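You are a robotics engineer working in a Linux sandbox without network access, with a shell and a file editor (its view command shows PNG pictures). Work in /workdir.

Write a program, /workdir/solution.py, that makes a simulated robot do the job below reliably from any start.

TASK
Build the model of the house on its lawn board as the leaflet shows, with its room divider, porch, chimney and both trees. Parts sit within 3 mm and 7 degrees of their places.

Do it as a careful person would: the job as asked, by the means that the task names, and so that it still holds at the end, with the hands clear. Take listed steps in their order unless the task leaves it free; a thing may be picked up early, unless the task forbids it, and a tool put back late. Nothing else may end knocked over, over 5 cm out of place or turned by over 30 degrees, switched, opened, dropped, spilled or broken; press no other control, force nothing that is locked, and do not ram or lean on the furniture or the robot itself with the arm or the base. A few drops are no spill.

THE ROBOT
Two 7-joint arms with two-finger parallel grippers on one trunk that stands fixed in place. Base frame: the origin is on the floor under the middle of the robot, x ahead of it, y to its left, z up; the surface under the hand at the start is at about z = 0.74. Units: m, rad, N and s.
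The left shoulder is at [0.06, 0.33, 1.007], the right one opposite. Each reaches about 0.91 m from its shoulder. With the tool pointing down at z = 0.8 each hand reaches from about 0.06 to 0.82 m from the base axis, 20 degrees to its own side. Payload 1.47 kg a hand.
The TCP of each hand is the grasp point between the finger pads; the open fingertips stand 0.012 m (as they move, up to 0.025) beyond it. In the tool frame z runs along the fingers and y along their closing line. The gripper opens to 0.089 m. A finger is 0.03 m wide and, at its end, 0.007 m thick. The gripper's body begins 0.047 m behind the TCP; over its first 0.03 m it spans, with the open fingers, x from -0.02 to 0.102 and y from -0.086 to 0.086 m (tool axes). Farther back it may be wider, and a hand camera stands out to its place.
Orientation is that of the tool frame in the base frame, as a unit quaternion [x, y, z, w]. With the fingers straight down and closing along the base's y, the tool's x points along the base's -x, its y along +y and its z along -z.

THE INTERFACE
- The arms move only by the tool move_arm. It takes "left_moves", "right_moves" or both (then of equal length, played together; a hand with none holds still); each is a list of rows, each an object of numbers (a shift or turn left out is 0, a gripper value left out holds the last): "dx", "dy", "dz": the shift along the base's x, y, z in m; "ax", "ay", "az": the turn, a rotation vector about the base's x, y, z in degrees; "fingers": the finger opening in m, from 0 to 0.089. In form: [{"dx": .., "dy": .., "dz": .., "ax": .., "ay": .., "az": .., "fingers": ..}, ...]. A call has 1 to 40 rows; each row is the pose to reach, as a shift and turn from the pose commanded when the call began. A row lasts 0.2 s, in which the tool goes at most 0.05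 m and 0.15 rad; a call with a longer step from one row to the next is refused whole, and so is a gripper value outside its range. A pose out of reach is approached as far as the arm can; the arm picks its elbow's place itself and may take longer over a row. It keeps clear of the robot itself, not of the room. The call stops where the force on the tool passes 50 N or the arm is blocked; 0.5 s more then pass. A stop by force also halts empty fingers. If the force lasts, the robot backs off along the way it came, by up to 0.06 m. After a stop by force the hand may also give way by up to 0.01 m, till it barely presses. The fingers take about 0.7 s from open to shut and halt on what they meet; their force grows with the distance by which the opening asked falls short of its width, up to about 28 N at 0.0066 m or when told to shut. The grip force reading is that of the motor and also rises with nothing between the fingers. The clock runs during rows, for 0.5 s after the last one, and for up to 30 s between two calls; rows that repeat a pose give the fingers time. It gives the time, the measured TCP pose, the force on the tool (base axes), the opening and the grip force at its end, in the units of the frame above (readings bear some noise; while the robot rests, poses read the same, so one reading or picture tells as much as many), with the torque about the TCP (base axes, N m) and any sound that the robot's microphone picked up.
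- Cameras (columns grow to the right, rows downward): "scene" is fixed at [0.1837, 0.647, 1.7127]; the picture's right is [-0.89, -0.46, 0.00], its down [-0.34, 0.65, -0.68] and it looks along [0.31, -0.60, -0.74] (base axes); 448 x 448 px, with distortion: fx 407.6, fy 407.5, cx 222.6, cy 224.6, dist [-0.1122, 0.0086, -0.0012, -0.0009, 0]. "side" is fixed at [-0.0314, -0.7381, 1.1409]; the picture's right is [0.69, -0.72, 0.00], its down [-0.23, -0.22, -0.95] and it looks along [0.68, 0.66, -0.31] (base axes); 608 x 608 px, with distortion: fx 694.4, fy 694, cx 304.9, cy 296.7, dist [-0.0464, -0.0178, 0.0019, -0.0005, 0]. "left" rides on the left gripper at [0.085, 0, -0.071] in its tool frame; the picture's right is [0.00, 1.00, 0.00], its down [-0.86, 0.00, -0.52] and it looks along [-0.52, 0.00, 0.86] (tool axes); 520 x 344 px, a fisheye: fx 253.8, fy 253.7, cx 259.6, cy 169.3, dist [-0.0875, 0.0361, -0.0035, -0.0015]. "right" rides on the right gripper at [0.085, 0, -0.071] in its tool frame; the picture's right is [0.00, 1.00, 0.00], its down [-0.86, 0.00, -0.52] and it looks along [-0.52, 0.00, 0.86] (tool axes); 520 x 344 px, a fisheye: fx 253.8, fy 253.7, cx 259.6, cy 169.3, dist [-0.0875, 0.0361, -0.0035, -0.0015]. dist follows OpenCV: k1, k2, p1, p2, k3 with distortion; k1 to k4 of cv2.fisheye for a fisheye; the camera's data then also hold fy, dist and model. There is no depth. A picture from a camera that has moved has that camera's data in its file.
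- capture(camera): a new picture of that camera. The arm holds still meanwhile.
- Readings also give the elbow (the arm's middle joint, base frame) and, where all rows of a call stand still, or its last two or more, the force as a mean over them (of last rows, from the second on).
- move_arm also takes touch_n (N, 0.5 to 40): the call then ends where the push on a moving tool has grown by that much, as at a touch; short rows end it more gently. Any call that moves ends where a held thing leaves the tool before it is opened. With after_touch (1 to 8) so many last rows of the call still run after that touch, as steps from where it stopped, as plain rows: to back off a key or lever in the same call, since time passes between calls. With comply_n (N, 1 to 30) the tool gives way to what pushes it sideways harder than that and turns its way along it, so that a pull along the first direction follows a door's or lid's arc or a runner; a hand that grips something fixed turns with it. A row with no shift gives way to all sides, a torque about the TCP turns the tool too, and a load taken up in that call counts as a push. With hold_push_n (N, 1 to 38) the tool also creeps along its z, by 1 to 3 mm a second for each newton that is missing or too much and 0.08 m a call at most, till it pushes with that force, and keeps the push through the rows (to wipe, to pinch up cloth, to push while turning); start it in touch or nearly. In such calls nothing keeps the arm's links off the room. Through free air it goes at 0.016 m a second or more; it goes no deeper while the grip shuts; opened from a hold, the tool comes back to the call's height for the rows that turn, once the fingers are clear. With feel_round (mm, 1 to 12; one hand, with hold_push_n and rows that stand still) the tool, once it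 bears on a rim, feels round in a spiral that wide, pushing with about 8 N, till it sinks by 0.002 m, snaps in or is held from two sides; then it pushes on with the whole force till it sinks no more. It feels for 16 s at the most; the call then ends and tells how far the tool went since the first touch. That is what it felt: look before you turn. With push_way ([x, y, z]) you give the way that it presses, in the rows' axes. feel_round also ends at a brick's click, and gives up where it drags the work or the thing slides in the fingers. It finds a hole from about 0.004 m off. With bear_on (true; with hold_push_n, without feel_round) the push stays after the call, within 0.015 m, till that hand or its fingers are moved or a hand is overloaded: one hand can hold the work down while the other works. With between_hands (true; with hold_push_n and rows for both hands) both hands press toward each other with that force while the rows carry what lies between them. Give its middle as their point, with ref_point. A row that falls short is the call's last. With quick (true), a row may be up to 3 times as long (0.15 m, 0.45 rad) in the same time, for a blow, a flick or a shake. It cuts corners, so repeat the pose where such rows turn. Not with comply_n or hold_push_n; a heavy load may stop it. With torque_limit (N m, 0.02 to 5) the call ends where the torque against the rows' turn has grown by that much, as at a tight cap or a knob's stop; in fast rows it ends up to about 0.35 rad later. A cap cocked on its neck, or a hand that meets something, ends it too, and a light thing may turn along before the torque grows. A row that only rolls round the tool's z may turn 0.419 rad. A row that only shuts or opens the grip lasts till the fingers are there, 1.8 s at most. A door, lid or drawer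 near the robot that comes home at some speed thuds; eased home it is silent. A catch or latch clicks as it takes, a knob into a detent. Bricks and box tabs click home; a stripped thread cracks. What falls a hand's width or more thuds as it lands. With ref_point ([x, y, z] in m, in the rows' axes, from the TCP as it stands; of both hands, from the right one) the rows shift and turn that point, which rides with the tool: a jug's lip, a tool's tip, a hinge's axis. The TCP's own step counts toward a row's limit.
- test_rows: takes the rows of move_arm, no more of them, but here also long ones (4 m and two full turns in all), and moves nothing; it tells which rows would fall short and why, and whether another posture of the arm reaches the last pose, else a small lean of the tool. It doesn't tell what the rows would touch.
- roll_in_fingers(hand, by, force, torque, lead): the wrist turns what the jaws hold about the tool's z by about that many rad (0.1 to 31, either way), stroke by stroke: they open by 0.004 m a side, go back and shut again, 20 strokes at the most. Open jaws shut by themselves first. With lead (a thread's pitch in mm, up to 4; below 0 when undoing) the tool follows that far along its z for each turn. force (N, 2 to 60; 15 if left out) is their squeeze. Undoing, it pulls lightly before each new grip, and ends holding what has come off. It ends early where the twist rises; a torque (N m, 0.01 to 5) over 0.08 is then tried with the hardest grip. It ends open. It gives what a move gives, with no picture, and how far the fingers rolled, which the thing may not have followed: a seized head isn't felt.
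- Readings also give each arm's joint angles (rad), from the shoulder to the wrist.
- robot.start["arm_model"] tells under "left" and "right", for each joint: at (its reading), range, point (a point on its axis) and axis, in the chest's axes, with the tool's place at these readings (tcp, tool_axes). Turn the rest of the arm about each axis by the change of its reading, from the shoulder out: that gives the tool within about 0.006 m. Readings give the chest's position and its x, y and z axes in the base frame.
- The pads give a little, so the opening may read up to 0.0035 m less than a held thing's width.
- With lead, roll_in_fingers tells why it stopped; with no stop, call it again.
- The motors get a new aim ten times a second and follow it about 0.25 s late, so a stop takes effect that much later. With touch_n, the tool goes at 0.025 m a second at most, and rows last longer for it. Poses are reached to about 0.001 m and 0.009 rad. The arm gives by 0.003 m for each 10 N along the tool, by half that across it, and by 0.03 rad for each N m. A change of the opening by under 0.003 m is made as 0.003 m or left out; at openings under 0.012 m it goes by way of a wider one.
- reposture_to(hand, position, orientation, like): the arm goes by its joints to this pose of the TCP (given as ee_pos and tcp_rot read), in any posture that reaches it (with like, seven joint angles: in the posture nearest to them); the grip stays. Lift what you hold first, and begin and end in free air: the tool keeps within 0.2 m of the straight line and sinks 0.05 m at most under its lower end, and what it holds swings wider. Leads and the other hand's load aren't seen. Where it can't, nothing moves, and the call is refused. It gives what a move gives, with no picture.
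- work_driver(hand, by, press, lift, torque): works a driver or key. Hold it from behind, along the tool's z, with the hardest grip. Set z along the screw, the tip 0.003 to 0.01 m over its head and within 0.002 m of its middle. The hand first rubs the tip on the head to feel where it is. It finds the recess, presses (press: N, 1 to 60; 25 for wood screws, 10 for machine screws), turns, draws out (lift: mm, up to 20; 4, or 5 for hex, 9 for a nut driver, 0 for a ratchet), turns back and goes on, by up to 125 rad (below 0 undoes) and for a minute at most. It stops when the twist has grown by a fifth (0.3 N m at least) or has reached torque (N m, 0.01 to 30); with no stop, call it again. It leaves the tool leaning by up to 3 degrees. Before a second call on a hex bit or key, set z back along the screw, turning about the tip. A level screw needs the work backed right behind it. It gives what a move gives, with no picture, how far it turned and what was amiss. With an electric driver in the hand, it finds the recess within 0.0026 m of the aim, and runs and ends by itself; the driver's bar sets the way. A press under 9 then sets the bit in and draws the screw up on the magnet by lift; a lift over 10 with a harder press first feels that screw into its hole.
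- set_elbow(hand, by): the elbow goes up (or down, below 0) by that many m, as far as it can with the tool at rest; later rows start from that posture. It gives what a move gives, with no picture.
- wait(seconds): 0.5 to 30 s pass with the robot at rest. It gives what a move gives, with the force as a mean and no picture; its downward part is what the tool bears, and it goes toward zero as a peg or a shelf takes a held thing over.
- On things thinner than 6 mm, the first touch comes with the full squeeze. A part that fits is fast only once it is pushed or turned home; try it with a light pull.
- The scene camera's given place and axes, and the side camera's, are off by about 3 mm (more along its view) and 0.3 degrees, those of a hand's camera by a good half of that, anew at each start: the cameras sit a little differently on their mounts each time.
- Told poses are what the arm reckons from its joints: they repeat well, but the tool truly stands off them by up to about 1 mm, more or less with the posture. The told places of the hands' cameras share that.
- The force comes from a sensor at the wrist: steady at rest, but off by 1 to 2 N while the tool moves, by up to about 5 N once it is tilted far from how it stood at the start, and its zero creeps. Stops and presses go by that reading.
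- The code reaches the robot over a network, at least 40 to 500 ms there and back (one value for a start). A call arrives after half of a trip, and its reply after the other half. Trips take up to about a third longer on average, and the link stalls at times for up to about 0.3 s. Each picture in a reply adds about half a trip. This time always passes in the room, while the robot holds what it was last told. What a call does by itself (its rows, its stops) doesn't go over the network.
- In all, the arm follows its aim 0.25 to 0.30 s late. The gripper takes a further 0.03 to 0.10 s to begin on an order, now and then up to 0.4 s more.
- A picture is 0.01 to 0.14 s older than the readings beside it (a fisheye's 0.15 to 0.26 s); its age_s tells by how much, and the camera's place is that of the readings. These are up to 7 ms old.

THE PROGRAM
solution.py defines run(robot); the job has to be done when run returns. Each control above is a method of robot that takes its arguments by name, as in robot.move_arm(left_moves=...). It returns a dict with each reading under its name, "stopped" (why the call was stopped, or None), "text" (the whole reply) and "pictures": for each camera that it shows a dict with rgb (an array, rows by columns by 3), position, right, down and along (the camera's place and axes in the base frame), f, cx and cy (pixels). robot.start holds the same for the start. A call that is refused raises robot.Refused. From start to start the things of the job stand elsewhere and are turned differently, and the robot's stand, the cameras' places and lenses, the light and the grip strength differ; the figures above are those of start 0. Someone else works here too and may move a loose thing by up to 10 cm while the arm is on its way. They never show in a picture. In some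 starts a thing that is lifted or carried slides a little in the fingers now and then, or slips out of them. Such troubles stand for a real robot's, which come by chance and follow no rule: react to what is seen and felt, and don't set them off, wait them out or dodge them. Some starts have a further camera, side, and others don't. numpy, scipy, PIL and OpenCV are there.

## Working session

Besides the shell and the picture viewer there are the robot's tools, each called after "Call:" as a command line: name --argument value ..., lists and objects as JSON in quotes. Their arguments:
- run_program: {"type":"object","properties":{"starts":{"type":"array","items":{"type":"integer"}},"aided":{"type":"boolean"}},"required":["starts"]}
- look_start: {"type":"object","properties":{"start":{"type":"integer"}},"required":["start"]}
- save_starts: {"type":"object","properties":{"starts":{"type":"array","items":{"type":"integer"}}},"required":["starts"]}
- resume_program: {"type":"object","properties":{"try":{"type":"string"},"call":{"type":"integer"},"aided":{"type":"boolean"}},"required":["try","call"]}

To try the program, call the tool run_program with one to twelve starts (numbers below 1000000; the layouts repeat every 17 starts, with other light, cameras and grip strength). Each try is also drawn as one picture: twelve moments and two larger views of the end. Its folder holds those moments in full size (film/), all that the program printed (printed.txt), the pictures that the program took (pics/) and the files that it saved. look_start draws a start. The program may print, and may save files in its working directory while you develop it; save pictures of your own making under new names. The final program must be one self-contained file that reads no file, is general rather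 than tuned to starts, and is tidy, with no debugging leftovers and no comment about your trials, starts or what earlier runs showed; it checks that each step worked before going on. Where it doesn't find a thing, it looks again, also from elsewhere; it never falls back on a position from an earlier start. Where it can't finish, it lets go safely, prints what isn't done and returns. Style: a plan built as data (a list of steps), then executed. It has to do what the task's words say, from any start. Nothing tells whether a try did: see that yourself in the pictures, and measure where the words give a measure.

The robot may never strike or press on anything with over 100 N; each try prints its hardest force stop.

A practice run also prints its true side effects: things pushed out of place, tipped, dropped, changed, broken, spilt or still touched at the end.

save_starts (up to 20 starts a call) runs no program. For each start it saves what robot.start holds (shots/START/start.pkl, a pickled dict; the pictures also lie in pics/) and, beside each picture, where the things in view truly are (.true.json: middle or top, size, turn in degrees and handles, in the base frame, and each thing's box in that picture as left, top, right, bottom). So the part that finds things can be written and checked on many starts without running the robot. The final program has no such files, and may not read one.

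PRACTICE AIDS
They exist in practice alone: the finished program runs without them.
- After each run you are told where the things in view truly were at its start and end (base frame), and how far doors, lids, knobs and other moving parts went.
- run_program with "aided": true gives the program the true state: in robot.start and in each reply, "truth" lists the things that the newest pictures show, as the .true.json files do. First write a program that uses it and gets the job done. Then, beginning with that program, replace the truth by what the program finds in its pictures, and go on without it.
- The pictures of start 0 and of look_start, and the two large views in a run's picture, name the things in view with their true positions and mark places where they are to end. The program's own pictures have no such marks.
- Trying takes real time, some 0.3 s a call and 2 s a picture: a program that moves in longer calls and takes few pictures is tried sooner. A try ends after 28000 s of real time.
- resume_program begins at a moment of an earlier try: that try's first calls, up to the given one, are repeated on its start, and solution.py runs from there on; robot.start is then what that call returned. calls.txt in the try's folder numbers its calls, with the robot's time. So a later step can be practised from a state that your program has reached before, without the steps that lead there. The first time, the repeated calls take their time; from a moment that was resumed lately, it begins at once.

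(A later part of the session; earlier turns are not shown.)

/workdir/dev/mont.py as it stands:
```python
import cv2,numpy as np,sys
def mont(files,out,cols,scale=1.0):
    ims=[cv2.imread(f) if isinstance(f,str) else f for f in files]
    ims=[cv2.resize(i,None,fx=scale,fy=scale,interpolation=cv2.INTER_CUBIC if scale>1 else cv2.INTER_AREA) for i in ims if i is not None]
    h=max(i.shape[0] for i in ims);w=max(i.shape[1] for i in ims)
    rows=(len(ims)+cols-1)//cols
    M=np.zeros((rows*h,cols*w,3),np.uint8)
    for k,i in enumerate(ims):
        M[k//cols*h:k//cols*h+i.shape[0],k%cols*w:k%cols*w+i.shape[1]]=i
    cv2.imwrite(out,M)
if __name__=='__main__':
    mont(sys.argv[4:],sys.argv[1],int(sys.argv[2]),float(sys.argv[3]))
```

```bash
cd /workdir; cat src/1_geometry.py; cat dev/patch.py; cat dev/mk.py dev/build.py dev/ed.py dev/lg.sh
```

```text
"""Builds the model house on its lawn board, in the order of the leaflet.

The program keeps a small 3D model of every part, fits these models to the pictures of the
two hand cameras, and plans each grasp against them.  Lengths are in metres, except in the
part drawings and wherever MM stands beside a number.
"""
import itertools
from contextlib import suppress
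from dataclasses import dataclass
from functools import cached_property, lru_cache

import cv2
import numpy as np
from scipy.optimize import linprog
from scipy.spatial import ConvexHull
from scipy.spatial.transform import Rotation

MM = 1e-3
X, Y, Z = np.eye(3)
HANDS = ("left", "right")


class Trouble(Exception):
    """A step did not work out as planned."""


# ---------------------------------------------------------------------------- geometry

def unit(vectors):
    return vectors / (np.linalg.norm(vectors, axis=-1, keepdims=True) + 1e-12)


def turn(vectors):
    """Rotation matrices of rotation vectors."""
    return Rotation.from_rotvec(vectors).as_matrix()


def turn_vector(matrices):
    return Rotation.from_matrix(matrices).as_rotvec()


def about(axis, degrees):
    return turn(np.radians(degrees) * np.asarray(axis, float))


def pose(position=(0, 0, 0), rotation=np.eye(3)):
    matrix = np.eye(4)
    matrix[:3, :3], matrix[:3, 3] = rotation, position
    return matrix


def inverse(frame):
    return pose(-frame[:3, :3].T @ frame[:3, 3], frame[:3, :3].T)


def apply(frame, points):
    return points @ frame[:3, :3].T + frame[:3, 3]


def shifted(frame, shift):
    return pose(frame[:3, 3] + shift, frame[:3, :3])


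def turned(frame, rotation, pivot):
    return pose(pivot + rotation @ (frame[:3, 3] - pivot), rotation @ frame[:3, :3])


def between(first, second, share):
    rotation = turn(share * turn_vector(second[:3, :3] @ first[:3, :3].T)) @ first[:3, :3]
    return pose((1 - share) * first[:3, 3] + share * second[:3, 3], rotation)


def trace(corners, step, angle=7.5):
    """Poses in small steps along straight lines through these ones, without the first."""
    path = []
    for first, second in zip(corners, corners[1:]):
        count = int(np.max(np.divide(gap(first, second), (step, angle)))) + 1
        path += [between(first, second, (k + 1) / count) for k in range(count)]
    return path


def gap(first, second):
    """Distance and angle in degrees between two poses."""
    angle = np.linalg.norm(turn_vector(second[:3, :3] @ first[:3, :3].T))
    return np.linalg.norm(second[:3, 3] - first[:3, 3]), np.degrees(angle)


def slant(first, second):
    """Angle in degrees between two unit vectors."""
    return np.degrees(np.arccos(np.clip(first @ second, -1, 1)))


def swing(first, second):
    """The smallest rotation that takes one unit vector to another."""
    return about(unit(np.cross(first, second)), slant(first, second))


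def upright(frame):
    return pose(frame[:3, 3], swing(frame[:3, 2], Z) @ frame[:3, :3])


class Solid:
    """A convex body of one colour, given by its corners in millimetres."""

    def __init__(self, corners, colour):
        self.corners, self.colour = np.array(corners, float) * MM, colour
        hull = ConvexHull(self.corners)
        normals = hull.equations[:, :3]
        kinds, face = np.unique(np.argmax(normals @ normals.T > 0.99999, axis=1), return_inverse=True)
        self.planes = hull.equations[kinds]
        self.triangles, self.normals = self.corners[hull.simplices], normals
        self.edges = [(*self.corners[np.delete(hull.simplices[i], k)], normals[i], normals[j])
                      for i, others in enumerate(hull.neighbors) for k, j in enumerate(others)
                      if face[i] < face[j]]


def box(xs, ys, zs, colour):
    return Solid(list(itertools.product(xs, ys, zs)), colour)


def plate(outline, ys, colour):
    """A plate with this outline in x and z."""
    return Solid([(x, y, z) for x, z in outline for y in ys], colour)


def lathe(profile, colour, middle=(0, 0), sides=20):
    """A round body from pairs of radius and height."""
    angles = np.arange(sides) * 2 * np.pi / sides
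    return Solid([(middle[0] + r * np.cos(a), middle[1] + r * np.sin(a), z)
                  for r, z in profile for a in angles], colour)


class Shape:
    """A union of solids, with points along its edges and on its surface."""

    def __init__(self, solids, spacing=3 * MM):
        self.planes = np.vstack([solid.planes for solid in solids])
        counts = [len(solid.planes) for solid in solids]
        self.firsts = np.cumsum([0] + counts[:-1])
        self.owner = np.repeat(np.arange(len(solids)), counts)
        self.colours = np.array([COLOUR_NAMES.index(solid.colour) for solid in solids])
        corners = np.vstack([solid.corners for solid in solids])
        self.hull = corners[ConvexHull(corners).vertices]
        self.middle = (corners.min(0) + corners.max(0)) / 2
        self.radius = np.linalg.norm(corners - self.middle, axis=1).max()
        random = np.random.default_rng(0)
        self._sample_edges(solids, spacing, random)
        self._sample_surface(solids, spacing, random)

    def _sample_edges(self, solids, spacing, random):
        rows = []
        for start, end, first, second in (edge for solid in solids for edge in solid.edges):
            length = np.linalg.norm(end - start)
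            count = max(1, round(length / spacing * 2))
            for share in (np.arange(count) + 0.5) / count:
                rows.append([*(start + share * (end - start)), *unit(end - start), *first, *second,
                             length / count * random.random() ** -1])
        rows = np.array(rows)
        rows = rows[self.depth(rows[:, :3]) > -0.3 * MM]
        self.edge_points, self.edge_ways = rows[:, :3], rows[:, 3:6]
        self.edge_normals, self.edge_rank = (rows[:, 6:9], rows[:, 9:12]), rows[:, 12]
        self.edge_sharp = np.sum(rows[:, 6:9] * rows[:, 9:12], axis=1) < 0.8

    def _sample_surface(self, solids, spacing, random):
        triangles = np.vstack([solid.triangles for solid in solids])
        normals = np.vstack([solid.normals for solid in solids])
        colours = np.repeat(self.colours, [len(solid.triangles) for solid in solids])
        sides = triangles[:, 1:] - triangles[:, :1]
        areas = np.linalg.norm(np.cross(sides[:, 0], sides[:, 1]), axis=1) / 2
        count = max(600, int(areas.sum() / spacing ** 2))
        chosen = random.choice(len(areas), count, p=areas / areas.sum())
        points = np.einsum("nk,nkd->nd", random.dirichlet(np.ones(3), count), triangles[chosen])
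        outer = self.depth(points + 0.01 * MM * normals[chosen]) > 0
        self.points, self.normals = points[outer], normals[chosen][outer]
        self.point_colours, self.area = colours[chosen][outer], areas.sum() * outer.mean()
        self.cloud = np.vstack([self.points, self.edge_points[self.edge_sharp][::2], self.hull])
        self.centre = self.points.mean(axis=0)

    def facing(self, way):
        """Points on the faces and edges that are turned some way."""
        edges = np.maximum(*(normals @ way for normals in self.edge_normals)) > 0.3
        return np.vstack([self.points[self.normals @ way > 0.3], self.edge_points[edges]])

    def depth(self, points):
        """Roughly how far the points lie outside the shape; below zero they are inside."""
        heights = points @ self.planes[:, :3].T + self.planes[:, 3]
        return np.maximum.reduceat(heights, self.firsts, axis=1).min(axis=1)

    def cast(self, origin, ways):
        """Distance, colour and surface normal where rays meet the shape."""
        slopes = ways @ self.planes[:, :3].T
        slopes[slopes == 0] = 1e-12
        reach = -(origin @ self.planes[:, :3].T + self.planes[:, 3]) / slopes
        entries = np.where(slopes < 0, reach, -np.inf)
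        enter = np.maximum.reduceat(entries, self.firsts, axis=1)
        leave = np.minimum.reduceat(np.where(slopes > 0, reach, np.inf), self.firsts, axis=1)
        enter[(enter > leave) | (enter < 0)] = np.inf
        solid = enter.argmin(axis=1)
        plane = np.where(self.owner == solid[:, None], entries, -np.inf).argmax(axis=1)
        return enter.min(axis=1), self.colours[solid], self.planes[plane, :3]
# ---- development aids: log, record, checkpoints
import pickle, time, os, base64, traceback
np.set_printoptions(precision=1, suppress=True, linewidth=250)
DEV = dict(calls=0, t=0.0, truth=[], log=None, job=None, hook=None)
TRUE = {'board': 'lawn board', 'divider': 'room divider', 'gable': 'gable wall', 'door': 'model door', 'column': 'porch column', 'fir': 'model fir', 'maple': 'model maple', 'chimney': 'model chimney', 'canopy': 'porch canopy', 'roof': 'model roof', 'holder': 'small parts holder', 'rack': 'wall holder'}
def log(*a):
    DEV['log'].write('%4d %5.0f ' % (DEV['calls'], DEV['t']) + ' '.join(map(str, a)) + '\n'); DEV['log'].flush()
_print = print
def print(*a):
    log('PRINT', *a); text = ' '.join(map(str, a)).split('; the commanded')[0][:110]
    if text not in DEV.setdefault('said', []): DEV['said'].append(text); _print('[%d]' % DEV['calls'], text)
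def vec(a, b):
    return np.r_[(b[:3, 3] - a[:3, 3]) / MM, np.degrees(turn_vector(b[:3, :3] @ a[:3, :3].T))]
def truth(thing):
    c = [t for t in DEV['truth'] if t['name'] == TRUE.get(thing.name, thing.name)]
    if not c or (thing.base or thing).local is None: return ''
    t = min(c, key=lambda t: np.linalg.norm(t['centre'] - thing.middle))
    return 'true%s t%s' % ((thing.middle - t['centre']) / MM, t['tilt'])
class Recorder:
    def __init__(s, robot):
        s.r, s.start, s.Refused = robot, robot.start, robot.Refused
        s.f = None if vars(robot).get('fake') else open('rec.pkl', 'wb')
        s.save('start', {}, robot.start)
    def save(s, name, k, rep):
        if s.f:
            rep = dict(rep); rep['pictures'] = {c: {a: b for a, b in p.items() if a != 'rgb'} for c, p in (rep.get('pictures') or {}).items()}
            pickle.dump((name, k, rep), s.f); s.f.flush()
    def __getattr__(s, name):
        def call(**k):
            DEV['calls'] += 1
            if DEV['t'] - DEV.setdefault('t1', DEV['t']) > globals().get('CAP', 1500): raise SystemExit('dev time cap')
            try: rep = getattr(s.r, name)(**k)
            except s.Refused as e:
                s.save(name, k, {'refused': str(e)}); log('REFUSED', name, e); raise
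            s.save(name, k, rep); DEV['t'] = rep.get('time_s', DEV['t']); DEV['last'] = rep
            if name == 'capture': DEV['truth'] = rep.get('truth', [])
            extra = [l for l in rep['text'].split('\n') if l and not l.startswith(('time_s', 'left_', 'right_', 'chest', 'truth')) and 'joints allow' not in l]
            if name != 'capture' and extra and extra != ['every row is in reach']: log('   text', name, ' / '.join(extra)[:260])
            return rep
        return call
def wrap(cls, name):
    def deco(f):
        old = getattr(cls, name); setattr(cls, name, lambda *a, **k: f(old, *a, **k))
    return deco
@wrap(Hand, 'move')
def _(old, h, *c, **k):
    a = h.frame
    try: return old(h, *c, **k)
    finally:
        r = DEV['last']
        log('  move', h.side[0], 'by', vec(a, c[-1])[:3], 'err', vec(c[-1], h.frame), 'F', r.get(h.side + '_wrist_force'), 'w%.1f' % (h.width / MM), k.get('touch', ''))
@wrap(Hand, 'grip')
def _(old, h, o):
    old(h, o); log('  grip', h.side[0], o, 'w%.1f' % (h.width / MM), 'F', DEV['last'][h.side + '_wrist_force'])
@wrap(Hand, 'reposture')
def _(old, h, g, q):
    old(h, g, q); log('  repo', h.side[0], g[:3, 3] / MM, 'err', vec(g, h.frame), 'like', q, 'got', np.array(DEV['last'][h.side + '_joint angles']))
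@wrap(Hand, 'calibrate')
def _(old, h, v):
    old(h, v); log('calib', h.side, vec(np.eye(4), h.correction), h.grey)
@wrap(Job, 'look')
def _(old, j, h, *a, **k):
    v = old(j, h, *a, **k); v.truth, v.call, v.side, v.hands = DEV['truth'], DEV['calls'], h.side, [(e.frame, e.width) for e in j.hands]; return v
_fit = fit
def fit(freedoms, views, things, **k):
    before = [f.members[0].frame for f in freedoms]
    counts = _fit(freedoms, views, things, **k)
    out = []
    if DEV.get('quiet'): return counts
    for f, b in zip(freedoms, before):
        m = f.members[0]
        if isinstance(m, Thing):
            out.append('%s %s %s c%.2f %s' % (m.name, vec(b, m.frame), sum(counts[t] for t in f.members), colour_match(f.members, views, things)[0], truth(m)))
        else: out.append('cam %s' % vec(b, m.frame))
    if things and not (len(freedoms) == 1 and freedoms[0].members[0].base): log('  fit', [v.call for v in views], ' | '.join(out))
    if DEV['hook']: DEV['hook'](freedoms, views, things, counts)
    return counts
@wrap(Scene, 'locate')
def _(old, s, root, views, *a):
    ev = s.everything; t = time.time(); before = root.local; DEV['quiet'] = True; DEV['weighs'] = []
    rec = dict(part=ev.index(root), table=s.table, bounds=s.bounds, things=[(t.local, ev.index(t.base) if t.base in ev else None) if t.base is None or t.base in ev else (None, None) for t in ev],
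               views=[dict(call=v.call, side=v.side, frame=v.frame, grey=v.grey, focal=v.focal, centre=v.centre, distortion=v.distortion, hands=v.hands, truth=v.truth) for v in views])
    try: r = old(s, root, views, *a)
    finally: DEV['quiet'] = False
    rec['old'] = root.local if r else None
    with open(DEV.get('casedir', '') + 'finds.pkl', 'ab') as f: pickle.dump(rec, f)
    keep, DEV['truth'] = DEV['truth'], [t for v in views for t in v.truth]
    log(' locate', root.name, '%d views' % len(views), r, *((root.middle / MM, 'tilt %.0f' % slant(root.frame[:3, 2], Z), truth(root), 'NEW' if before is None else vec(before, root.frame)) if r else ()), DEV['weighs'], '%.1fs' % (time.time() - t))
    DEV['truth'] = keep; return r
@wrap(Scene, 'weigh')
def _(old, s, root, views):
    r = old(s, root, views); DEV.get('weighs', []).append('%d/%.2f' % r); return r
@wrap(Job, 'take')
def _(old, j, part, plan):
    h = plan.hand; a, b = plan.start @ plan.hold, plan.goal @ plan.hold
    log('TAKE', part.name, h.side, 'tilt %.0f/%.0f stretch %.2f/%.2f' % (slant(a[:3, 2], -Z), slant(b[:3, 2], -Z), h.arm.stretch(a), h.arm.stretch(b)), 'hold', plan.hold[:3, 3] / MM, 'to', plan.goal[:3, 3] / MM)
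    DEV['grasp'] = (None,)
    return old(j, part, plan)
@wrap(Job, 'sight')
def _(old, j, hands, part, base, *a, **k):
    r = old(j, hands, part, base, *a, **k)
    if base: rel = inverse(base.frame) @ part.frame; log(' sight', '%.2f' % r, part.name, 'on', base.name, rel[:3, 3] / MM, 'lean', np.degrees(rel[:2, 2]), 'yaw %.1f' % np.degrees(np.arctan2(rel[1, 0], rel[0, 0])), truth(part))
    return r
@wrap(Scene, 'track')
def _(old, s, part, base, views, *a, **k):
    ev = s.everything; held = part.base.name == 'tool'
    if held and DEV.get('grasp', (None,))[0] is not part: DEV['grasp'] = (part, part.local)
    if not held: DEV['grasp'] = (None,)
    rec = dict(part=ev.index(part), base=ev.index(base) if base else None, table=s.table, tool=part.base.frame if held else None, grasp=DEV['grasp'][-1], truth=DEV['truth'],
               things=[(t.local, ev.index(t.base) if t.base in ev else None) for t in ev],
               views=[dict(call=v.call, side=v.side, frame=v.frame, grey=v.grey, focal=v.focal, centre=v.centre, distortion=v.distortion, hands=v.hands) for v in views])
    with open(DEV.get('sightfile', 'sights.pkl'), 'ab') as f: pickle.dump(rec, f)
    r = old(s, part, base, views, *a, **k)
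    c = [t for t in DEV['truth'] if t['name'] == TRUE.get(part.name, part.name)]
    if held and c:
        t = min(c, key=lambda t: np.linalg.norm(t['centre'] - part.middle)); g = DEV['grasp'][1]
        log('  inhand', part.name, 'true', (apply(inverse(part.base.frame), np.array(t['centre'])) - apply(g, part.shape.middle)) / MM,
            'est', (apply(part.local, part.shape.middle) - apply(g, part.shape.middle)) / MM, vec(g, part.local)[3:], 'tilt', t['tilt'], '%.0f' % slant((part.base.frame @ g)[:3, 2], Z))
    return r
def state(j):
    ev = j.scene.everything
    return dict(things=[(t.local, ev.index(t.base) if t.base in ev else None) for t in ev], table=j.scene.table, area=j.scene.area, bounds=j.scene.bounds, pulls=j.pulls,
                built=[(ev.index(p), s.__dict__) for p, s in j.built.items()], hands=[(h.mount, h.correction, h.grey) for h in j.hands])
def restore(j, st):
    ev = j.scene.everything
    for t, (l, b) in zip(ev, st['things']): t.local, t.base = l, None if b is None else ev[b]
    j.scene.table, j.scene.area, j.pulls = st['table'], st['area'], st['pulls']
    j.scene.bounds = st.get('bounds', j.scene.bounds)
    j.built = {ev[i]: Seat(**s) for i, s in st['built']}
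    for h, v in zip(j.hands, st['hands']): h.mount, h.correction, h.grey = v
DEPTH = [0]
for _name in {step[0] for step in PLAN}:
    @wrap(Job, _name)
    def _(old, j, *a, _name=_name):
        if not DEPTH[0]:
            DEV['job'] = j; k = DEV['step'] = DEV.get('step', -1) + 1
            if DEV.get('resume'): restore(j, DEV.pop('resume'))
            log('STEP', k, _name, *a[:1], j.scene.area.ravel() / MM if k == 1 else '', 'real %.0f cpu %.0f' % (time.time() - DEV['t0'], time.process_time()))
            if k and DEV.get('save'): pickle.dump(dict(state=state(j), step=k, call=DEV['calls'], start=DEV['start']), open('step%d.pkl' % k, 'wb'))
        DEPTH[0] += 1
        try: return old(j, *a)
        finally: DEPTH[0] -= 1
DROPPED = set()
@wrap(Job, 'carry')
def _(old, j, hand, part, goal, route=None):
    if 'DROP' in globals() and route and part not in DROPPED and (part.name.split()[0] in DROP[1] or DROP[1] == 'all'):
        DROPPED.add(part); rng = DEV.setdefault('rng', np.random.default_rng(int(abs(DEV['seed']) * 1e6)))
        if rng.random() < DROP[0]:
            old(j, hand, part, goal, route[:max(1, int(len(route) * rng.uniform(0.15, 0.9)))])
            hand.read(hand.robot.move_arm(**hand.rows([shifted(hand.frame, k * 0.004 * unit(route[-1][:3, 3] - route[0][:3, 3])) for k in range(1, 7)], fingers=min(hand.pinch.width + 0.005, WIDE_OPEN))))
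            hand.shift(0.03 * Z); hand.grip(0)
            raise Trouble('FORCED DROP')
    return old(j, hand, part, goal, route)
@wrap(Job, 'build')
def _(old, j, name, seat):
    try: old(j, name, seat)
    except Trouble as e:
        if 'DROP' not in globals(): raise
        print('SKIPPED', e); part = next(part for part in j.scene.parts if part.name == name and part not in j.built); j.built[part] = seat
_run = run
def run(robot):
    DEV['log'] = open(vars(robot).get('logfile', 'log.txt'), 'w'); DEV['t0'] = time.time(); DEV['save'] = not vars(robot).get('fake')
    r = Recorder(robot); DEV['seed'] = sum(r.start['left_ee_pos']) + np.mean(r.start['pictures']['left']['rgb'])
    if 'RESUME' in globals():
        ck = pickle.loads(base64.b64decode(RESUME)); DEV['resume'], DEV['step'], DEV['calls'] = ck['state'], ck['step'] - 1, ck['call']
        del PLAN[:ck['step']]
        now = r.wait(seconds=0.5); r.start = {**ck['start'], **{k: v for k, v in now.items() if k != 'pictures'}}
    DEV['start'] = {'arm_model': r.start['arm_model'], 'pictures': {h: {**r.start['pictures'][h], 'rgb': np.zeros((2, 2, 3))} for h in HANDS}}
    if 'LAST' in globals(): del PLAN[LAST + 1 - (DEV.get('step', -1) + 1):]
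    try: _run(r)
    except SystemExit as e: print(e)
    except Exception:
        log(traceback.format_exc()); print('CRASH', traceback.format_exc().strip().split('\n')[-1])
    log('END real %.0f cpu %.0f' % (time.time() - DEV['t0'], time.process_time()))
@wrap(Job, 'choose')
def _(old, j, part, goal):
    if part.base is None:
        c = [t for t in DEV['truth'] if t['name'] == TRUE.get(part.name, part.name)]
        pickle.dump(dict(state=state(j), part=j.scene.everything.index(part), goal=goal, start=DEV['start'], truth=c), open(DEV.get('casedir', '') + 'case%d.pkl' % DEV['calls'], 'wb'))
    return old(j, part, goal)
@wrap(Job, 'withdraw')
def _(old, j):
    import sys
    if sys.exc_info()[1] is not None and not isinstance(sys.exc_info()[1], Trouble): log(traceback.format_exc()); print('CRASH', traceback.format_exc().strip().split('\n')[-3][:100])
    return old(j)
@wrap(Job, 'slide')
def _(old, j, part):
    log('SLIDE', part.name); return old(j, part)
@wrap(Hand, 'rub')
def _(old, h, way, force):
    a = h.frame; old(h, way, force); log('  rub', way / MM, vec(a, h.frame)[:3])
@wrap(Job, 'hand_over')
def _(old, j, part, *a):
    log('HANDOVER', part.name); return old(j, part, *a)
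@wrap(Job, 'set_aside')
def _(old, j, hand, part):
    log('SET ASIDE', part.name); return old(j, hand, part)
# mk.py [last=N] [resume=run/stepK.pkl] : solution.py with the development aids
import build,sys,base64,pickle
o=dict(a.split('=') for a in sys.argv[1:]);s=build.source(9,['/workdir/dev/patch.py']+([o['extra']] if 'extra' in o else []))
if 'last' in o: s+='\nLAST=%s\n'%o['last']
if 'drop' in o: s+='\nDROP=(%s,%r)\nCAP=3000\n'%tuple(o['drop'].split(':'))
if 'resume' in o:
    b=open(o['resume'],'rb').read();s+='\nRESUME=%r\n'%base64.b64encode(b);print('call',pickle.loads(b)['call'])
open('/workdir/solution.py','w').write(s)
import glob,sys
def source(upto=9,extra=()):
    return ''.join(open(f).read() for f in sorted(glob.glob('/workdir/src/[0-9]_*.py')) if int(f.split('/')[-1][0])<=upto)+''.join('\n\n'+open(f).read() for f in extra)
def load(upto=9):
    import types
    m=types.ModuleType('sol');sys.modules['sol']=m
    open('/tmp/sol_%d.py'%upto,'w').write(source(upto))
    exec(compile(source(upto),'/tmp/sol_%d.py'%upto,'exec'),m.__dict__);return m
if __name__=='__main__':
    open('/workdir/solution.py','w').write(source(9,sys.argv[1:]))
def sub(f,a,b,n=1):
    f='/workdir/'+f;s=open(f).read(); assert s.count(a)>=1,(f,a); open(f,'w').write(s.replace(a,b,n))
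def between(f,a,b,new):
    f='/workdir/'+f;s=open(f).read(); i=s.index(a); j=s.index(b,i) if b else len(s); open(f,'w').write(s[:i]+new+s[j:])
G,M,V,A,S,P,J=['src/%s.py'%n for n in ('1_geometry','2_models','3_vision','4_arms','5_scene','6_planner','7_job')]
#!/bin/bash
# lg.sh run.start from to [all]
d=$(ls -d /workdir/runs/$(printf %03d ${1%.*})_start${1#*.})
awk -v a=$2 -v b=$3 '$1>=a && $1<=b' $d/log.txt | { if [ -z "$4" ]; then grep -v "  move\|  repo\|   fit\|inhand\|locate \(board\|rack\|holder\) . views True\|locate .* 8 views True.*\] \['[0-9/.]*'\] "; else cat; fi; } | sed "s/ \+/ /g; s/'0\/0.00',\? \?//g; s/'//g; s/\[ /[/g" | cut -c1-${W:-190} | uniq -f2
```

```bash
cd /workdir/dev; cat finds.py fx.py pl.py case.py replay.py; ls ../runs/018_start*/case*.pkl | sed 's/.*018_start//' | tr '\n' ' '
```

```text
# finds.py [pattern]: the current locate on saved cases
import build,pickle,glob,sys,time,numpy as np,os,cv2
from mont import mont
np.set_printoptions(precision=0,suppress=True,linewidth=200)
S=build.load(5)
TRUE={'divider':'room divider','gable':'gable wall','door':'model door','column':'porch column','fir':'model fir','maple':'model maple','chimney':'model chimney','canopy':'porch canopy','roof':'model roof'}
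def load(f):
    r=pickle.load(open(f,'rb'));sc=S.Scene();ev=sc.everything;sc.table=r['table']
    for t,(l,b) in zip(ev,r['things']): t.local,t.base=l,None if b is None else ev[b]
    if 'bounds' in r: sc.bounds=r['bounds']
    else:
        st=pickle.load(open('/workdir/runs/014_start%s/step1.pkl'%os.path.basename(f).split('_')[0].split('.')[1],'rb'))['state'];sc.bounds=st['area']+[(0,-.11),(0,.11)];sc.bounds[0,0]=st['things'][0][0][0,3]-.214;sc.bounds[1,0]=max(st['area'][1,0],st['things'][0][0][0,3]+.18)
    views=[]
    for d in r['views']:
        v=S.View.__new__(S.View);v.__dict__.update(d);v.image=d['image'].astype(np.float32);v._maps=None;v.table=sc.table
        v.grippers=[t for f,w in d['hands'] for t in (S.Thing('fingers',S.finger_shape(round(w,3)),f),S.Thing('body',S.gripper_shade(round(w,3)),f))];views.append(v)
    part=ev[r['part']]
    truth=[t for v in views for t in v.truth if t['name']==TRUE.get(part.name,part.name)]
    truth=[t for t in truth if all(np.linalg.norm(o.middle-t['centre'])>.008 for o in sc.known if o is not part and o.name==part.name)]
    return r,sc,part,views,truth
def err(part,frame,truth):
    if frame is None: return None
    if not truth: return 999,0
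    m=S.apply(frame,part.shape.middle);t=min(truth,key=lambda t:np.linalg.norm(m-t['centre']));a=S.slant(frame[:3,2],S.Z)
    return np.linalg.norm(m-t['centre'])*1e3,min(abs(a-t['tilt']),abs(180-a-t['tilt']) if part.name=='canopy' else 999)
def crop(part,views,c,label,size=250):
    v=min(views,key=lambda v:np.linalg.norm(c-v.origin)*(1+np.linalg.norm(v.project(c)-v.centre)/200)*(3-2*S.visible(v,(c+.01*S.Z)[None],[])[0]));px=v.project(c)
    r=int(max(30,(part.shape.radius+.03)*254/np.linalg.norm(c-v.origin)))
    im=cv2.getRectSubPix(np.clip(255*(v.image[...,::-1]/255)**.7,0,255).astype(np.uint8),(2*r,2*r),tuple(map(float,px)));s=size/(2*r);im=cv2.resize(im,(size,size),interpolation=cv2.INTER_CUBIC)
    if part.local is not None:
        for q in v.project(S.apply(part.frame,part.shape.hull[::max(1,len(part.shape.hull)//16)])): cv2.circle(im,tuple(((q-px+r)*s).astype(int)),2,(0,255,255),-1)
    im=im[::-1,::-1].copy();cv2.putText(im,label,(3,14),0,.45,(0,0,255),1);return im
if __name__=='__main__':
    fs=sorted(f for p in sys.argv[2:] for f in glob.glob('/workdir/data/finds/'+p));k,n=map(int,sys.argv[1].split('/'));E=[];T=[]
    for f in fs[k::n]:
        r,sc,part,views,truth=load(f);t=time.time();ok=sc.locate(part,views);T.append(time.time()-t);name=os.path.basename(f)[:-4]
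        new,old=err(part,part.local if ok else None,truth),err(part,r['old'],truth);E.append([*(old or (np.nan,)*2),*(new or (np.nan,)*2)])
        bad=lambda e:(e is None and bool(truth)) or (e is not None and (e[0]>5 or e[1]>5))
        if bad(new) or bad(old): print('BAD ' if bad(new) else 'ok  ',name,len(views),'old',old and np.array(old),'new',new and np.array(new),'tilt',truth and truth[0]['tilt'],flush=True)
        if bad(new): cv2.imwrite('/tmp/bad_%s.png'%name,crop(part,views,np.array(truth[0]['centre']) if truth else part.middle,name))
    print(len(E),'median',np.nanmedian(E,axis=0).round(1).tolist(),'time %.1f max %.1f'%(np.mean(T),max(T)))
# fx.py run.start:call:name ... : re-runs recorded locates; picture in view/a.png
import pickle,glob,os,sys,cv2,numpy as np,replay,functools,time
import finds
from finds import S,err,crop,mont
@functools.lru_cache(4)
def index(run):
    d=replay.rundir(run);R=replay.records(d);caps=[k for k,r in enumerate(R) if r[0]=='capture']
    pics=sorted((p for p in glob.glob(d+'/pics/*.png') if not os.path.basename(p).startswith('000_')),key=lambda p:int(os.path.basename(p).split('_')[0]))[-len(caps):]
    f=open(d+'/finds.pkl','rb');recs=[]
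    while True:
        try: recs.append(pickle.load(f))
        except Exception: break
    return dict(zip(caps,pics)),recs
NAMES=[t.name for t in S.Scene().everything]
def get(run,r):
    pics=index(run)[0];r=dict(r,views=[dict(v,image=cv2.imread(pics[v['call']])[...,::-1]) for v in r['views']])
    f='/tmp/fx_%d.pkl'%os.getpid();pickle.dump(r,open(f,'wb'));return finds.load(f)
def load(a,k=0):
    run,call,name=a.split(':')[:3];k=int((a.split(':')+[0])[3])
    return get(run,[r for r in index(run)[1] if r['views'][-1]['call']==int(call) and NAMES[r['part']].startswith(name)][k])
if __name__=='__main__':
    ims=[]
    for n in sys.argv[1:]:
        r,sc,part,views,truth=load(n);W=[];m=sc.measure
        def measure(root,views):
            x=m(root,views);e=err(root,root.frame,truth);W.append('%d/%d c%.2f%s(%.0f,%.0f)'%(*x,S.colour_match(sc.group(root),views,sc.known)[0],'p' if root.name not in sc.stands and sc.is_propped(root) else '',*e));return x
        sc.measure=measure;ok=sc.locate(part,views);print(n,' '.join(W),'=>',ok and np.round(err(part,part.local,truth)),{(tuple(np.round(t['centre'],3).tolist()),t['tilt']) for t in truth})
        if not ok: part.local=None;ims.append(crop(part,views,np.array(truth[0]['centre']),n,300));continue
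        c=part.middle;v=min(views,key=lambda v:np.linalg.norm(c-v.origin)*(1+np.linalg.norm(v.project(c)-v.centre)/200))
        ims.append(replay.draw(S,v,[part],sc.known,part,300,pad=20))
    mont(ims,'/workdir/view/a.png',5)
# planner-only dry run on saved cases: python3 pl.py k/n pattern | cases...
import sys,time,numpy as np,traceback
from case import load,listing,S,desc
def dry(a,verbose=False):
    job,part,goal,c=load(a);out=[];sc=job.scene
    sc.bounds=c['state'].get('bounds',np.array([sc.area[0]-[.05,.2],sc.area[1]+[.1,.2]]))
    def take(p,plan): job.plan=plan;job.planner.tried.append((p,plan.hand,plan.hold))
    def lay(hand,p,g): out.append('LAY %s %s tilt%.0f'%(p.name,desc(job.plan),S.slant(g[:3,2],S.Z)));p.base=None;p.frame=g
    def bring(p,plan,base,seat): out.append('BRING %s %s'%(p.name,desc(plan)));p.base=base;p.frame=plan.goal
    def slide(p):
        for way,st in job.planner.slides(p):
            out.append('SLIDE %s'%(way*1e3).round());p.frame=sc.dropped(p,S.shifted(p.frame,way-.008*S.unit(way)));return
        out.append('NOSLIDE');raise StopIteration
    def hand_over(p,plan,g):
        out.append('HAND '+desc(plan));return job.planner.takeover(p,plan.hand,plan.pinch,plan.goal,plan.hold,[g])
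    job.take,job.lay_down,job.bring,job.slide,job.hand_over,job.carry=take,lay,bring,slide,hand_over,lambda *a:None
    t=time.time()
    for k in range(3):
        try:
            job.bring(part,job.choose(part,goal),job.board,None);break
        except S.Trouble as e:
            if 'no way' not in str(e): out.append('T:%s'%e)
        except StopIteration: break
    return part,out,time.time()-t
if __name__=='__main__':
    if '/' in sys.argv[1]:
        k,n=map(int,sys.argv[1].split('/'));cases=listing(sys.argv[2:])[k::n]
    else: cases=sys.argv[1:]
    for a in cases:
        try:
            part,out,t=dry(a)
            if len(out)>1 or t>3 or not out[0].startswith('BRING') or '/' not in sys.argv[1]: print(a,part.name,'%.0fs'%t,' | '.join(out),flush=True)
        except Exception: print(a,traceback.format_exc(),flush=True)
# cases of loose parts saved by choose()
import build,pickle,glob,sys,types,time,numpy as np,cv2,replay,os
from ck import S,desc,first
from mont import mont
def load(a):
    run,call=a.split(':');d=replay.rundir(run);c=pickle.load(open(d+'/case%s.pkl'%call,'rb'));st=c['state']
    j=S.Job(types.SimpleNamespace(start={**replay.records(d)[0][2],**c['start']}));ev=j.scene.everything
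    for t,(l,b) in zip(ev,st['things']): t.local,t.base=l,None if b is None else ev[b]
    j.scene.table,j.scene.area,j.pulls=st['table'],st['area'],st['pulls'];j.built={ev[i]:S.Seat(**s) for i,s in st['built']}
    j.by={t.name:t for t in ev[::-1]};return j,ev[c['part']],c['goal'],c
def picture(a,part,size=300):
    run,call=a.split(':');d=replay.rundir(run);R=replay.records(d);caps=[k for k,r in enumerate(R) if r[0]=='capture']
    pics=sorted((p for p in glob.glob(d+'/pics/*.png') if not os.path.basename(p).startswith('000_')),key=lambda p:int(os.path.basename(p).split('_')[0]))[-len(caps):]
    best=None
    for k,p in [(k,p) for k,p in zip(caps,pics) if k<=int(call)][-4:]:
        pic=dict(R[k][2]['pictures'][R[k][1]['camera']]);pic['rgb']=cv2.imread(p)[...,::-1];v=S.View(pic,np.eye(4));px=v.project(part.middle)
        sc=np.linalg.norm(part.middle-v.origin)*(1+np.linalg.norm(px-v.centre)/150)
        if best is None or sc<best[0]: best=sc,v,px
    _,v,px=best;r=int(max(45,(part.shape.radius+.05)*254/np.linalg.norm(part.middle-v.origin)))
    im=cv2.getRectSubPix(np.clip(255*(v.image[...,::-1]/255)**.7,0,255).astype(np.uint8),(2*r,2*r),tuple(map(float,px)));s=size/(2*r);im=cv2.resize(im,(size,size),interpolation=cv2.INTER_CUBIC)
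    for q in v.project(S.apply(part.frame,part.shape.hull[::max(1,len(part.shape.hull)//16)])): cv2.circle(im,tuple(((q-px+r)*s).astype(int)),2,(0,255,255),-1)
    im=im[::-1,::-1].copy();cv2.putText(im,a+' '+part.name,(3,14),0,.5,(0,0,255),1);return im
def listing(runs):
    return ['%d.%s:%d'%(int(d.split('/')[-1][:3]),d.split('start')[1],k) for r in runs for d in sorted(glob.glob('/workdir/runs/%s'%r)) for k in sorted(int(f.split('case')[-1][:-4]) for f in glob.glob(d+'/case*.pkl'))]
if __name__=='__main__':
    ims=[]
    for a in sys.argv[1:]:
        j,part,goal,c=load(a);ims.append(picture(a,part));t=min(c['truth'],key=lambda t:np.linalg.norm(t['centre']-part.middle),default=None)
        print(a,part.name,(part.middle*1e3).round(),'tilt %.0f'%S.slant(part.frame[:3,2],S.Z),'true',t and ((part.middle-t['centre'])*1e3).round(),t and t['tilt'])
    mont(ims,'/workdir/view/a.png',5)
# replay.py RUN [show=call,call] [own=1] [upto=call]: replays a try offline; overlays of the fits at those calls go to view/a.png
import build,sys,pickle,glob,cv2,numpy as np,types,os,re
from mont import mont
class Refused(Exception): pass
class End(BaseException): pass
def records(run):
    f=open(run+'/rec.pkl','rb');out=[]
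    while True:
        try: out.append(pickle.load(f))
        except Exception: return out
def rundir(a): return sorted(glob.glob('/workdir/runs/%03d_start%s'%(int(a.split('.')[0]),a.split('.')[1] if '.' in a else '*')))[0]
class Fake:
    def __init__(s,run,upto=10**9):
        s.fake=1;s.logfile='/tmp/replay.txt';s.Refused=Refused;s.run=run;s.rec=records(run);s.k=0;s.upto=upto
        s.pics=sorted(p for p in glob.glob(run+'/pics/*.png') if not os.path.basename(p).startswith('000_'));s.pics.sort(key=lambda p:int(os.path.basename(p).split('_')[0]))
        n=sum(r[0]=='capture' for r in s.rec);s.pics=s.pics[len(s.pics)-n:];s.start=s.rec[0][2]
        for c,p in s.start['pictures'].items():
            im=cv2.imread(f'{run}/pics/000_{c}.png');p['rgb']=np.zeros((2,2,3)) if im is None else im[...,::-1]
    def __getattr__(s,name):
        def call(**k):
            while True:
                s.k+=1
                if s.k>=len(s.rec) or s.S.DEV['calls']>s.upto: raise End()
                n,_,rep=s.rec[s.k]
                if n==name: break
                if n=='capture' and name=='move_arm':
                    s.k-=1;s.S.DEV['calls']-=1;return s.last
                if n=='capture': print('diverged at',s.S.DEV['calls'],name,n);raise End()
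                s.S.DEV['calls']+=1
            if 'refused' in rep: raise Refused(rep['refused'])
            if name=='capture': rep['pictures'][k['camera']]['rgb']=cv2.imread(s.pics.pop(0))[...,::-1]
            elif name!='test_rows': s.last=rep
            return rep
        return call
def draw(S,v,group,things,focus,size=520,reach=3,pad=25):
    im=np.clip(255*(v.image[...,::-1]/255)**.7,0,255).astype(np.uint8);pts=[]
    for t in group:
        P,W,o,w,d=S.find_edges(v,t,[*group,*things],reach)
        if len(P): pts.append((v.project(P),w))
    a=v.project(S.apply(focus.frame,focus.shape.hull));lo=np.clip(a.min(0)-pad,0,[480,300]).astype(int);hi=np.maximum(np.minimum(a.max(0)+pad,[520,344]).astype(int),lo+40)
    im=im[lo[1]:hi[1],lo[0]:hi[0]];sc=size/max(im.shape[:2]);im=cv2.resize(im,None,fx=sc,fy=sc,interpolation=cv2.INTER_CUBIC)
    for a,w in pts:
        for p,k in zip(a,w): cv2.circle(im,tuple(np.round(((p-lo+.5)*sc-.5)*16).astype(int)),14,(0,255,255) if k>.15 else (255,0,255),-1,cv2.LINE_AA,4)
    im=im[::-1,::-1].copy();cv2.putText(im,'%d %s'%(v.call,focus.name),(3,14),0,.5,(0,0,255),1);return im
def load(run,own=False):
    old=open(run+'/solution.py').read()
    src=old if own else build.source(9,['/workdir/dev/patch.py'])+'\n'+'\n'.join(re.findall(r'^(?:LAST|RESUME|DROP|CAP)=.*$',old,re.M))
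    open('/tmp/replay_src.py','w').write(src);S=types.ModuleType('sol');sys.modules['sol']=S;exec(compile(src,'/tmp/replay_src.py','exec'),S.__dict__);return S
def play(run,own=False,upto=10**9,hook=None):
    S=load(run,own);r=Fake(run,upto);r.S=S;S.DEV['sightfile']=os.environ.get('SIGHTS','/tmp/sights.pkl')
    if hook: S.DEV['hook']=lambda *a:hook(S,*a)
    try: S.run(r)
    except End: pass
    return S
if __name__=='__main__':
    o=dict(a.split('=') for a in sys.argv[2:]);show=[int(x) for x in o.get('show','').split(',') if x];ims={}
    def hook(S,fr,views,things,counts):
        for v in views:
            if v.call in show and things and (fr[0].members[0].name==o.get('name',fr[0].members[0].name)): ims[v.call]=draw(S,v,list(counts),things,fr[0].members[0],int(o.get('size',400)),pad=int(o.get('pad',25)))
    play(rundir(sys.argv[1]),'own' in o,int(o.get('upto',max(show)+1 if show else 10**9)),hook)
    if ims: mont([ims[k] for k in sorted(ims)],'/workdir/view/a.png',min(len(ims),int(o.get('cols',4))))
0/case215.pkl 0/case248.pkl 0/case258.pkl 0/case289.pkl 0/case340.pkl 12/case106.pkl 12/case414.pkl 12/case421.pkl 12/case426.pkl 12/case507.pkl 12/case576.pkl 12/case611.pkl 12/case644.pkl 2/case102.pkl 2/case317.pkl 2/case415.pkl 2/case726.pkl 2/case896.pkl 2/case906.pkl 2/case917.pkl 2/case92.pkl 2/case928.pkl 2/case934.pkl 2/case945.pkl 2/case956.pkl 2/case972.pkl 3/case1102.pkl 3/case1147.pkl 3/case1149.pkl 3/case1151.pkl 3/case1153.pkl 3/case328.pkl 3/case358.pkl 3/case455.pkl 3/case483.pkl 3/case542.pkl 3/case544.pkl 3/case547.pkl 3/case549.pkl 3/case609.pkl 3/case611.pkl 3/case616.pkl 3/case660.pkl 5/case103.pkl 5/case141.pkl 5/case180.pkl 5/case219.pkl 5/case258.pkl 5/case297.pkl 5/case336.pkl 5/case375.pkl 5/case461.pkl 5/case68.pkl 7/case102.pkl 7/case141.pkl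 7/case180.pkl 7/case234.pkl 7/case270.pkl 7/case309.pkl 7/case480.pkl 7/case551.pkl 7/case56.pkl 7/case584.pkl 7/case591.pkl 7/case603.pkl 7/case614.pkl 7/case625.pkl 7/case636.pkl 7/case647.pkl 7/case658.pkl 7/case66.pkl 7/case669.pkl 7/case680.pkl 7/case691.pkl 7/case742.pkl 7/case744.pkl 7/case746.pkl 7/case748.pkl 7/case750.pkl 7/case752.pkl 7/case754.pkl 8/case127.pkl 8/case286.pkl 8/case297.pkl 8/case333.pkl 8/case340.pkl 8/case372.pkl 8/case403.pkl 8/case434.pkl 8/case445.pkl 8/case448.pkl 8/case477.pkl 8/case508.pkl 8/case539.pkl 8/case57.pkl 8/case570.pkl 
```

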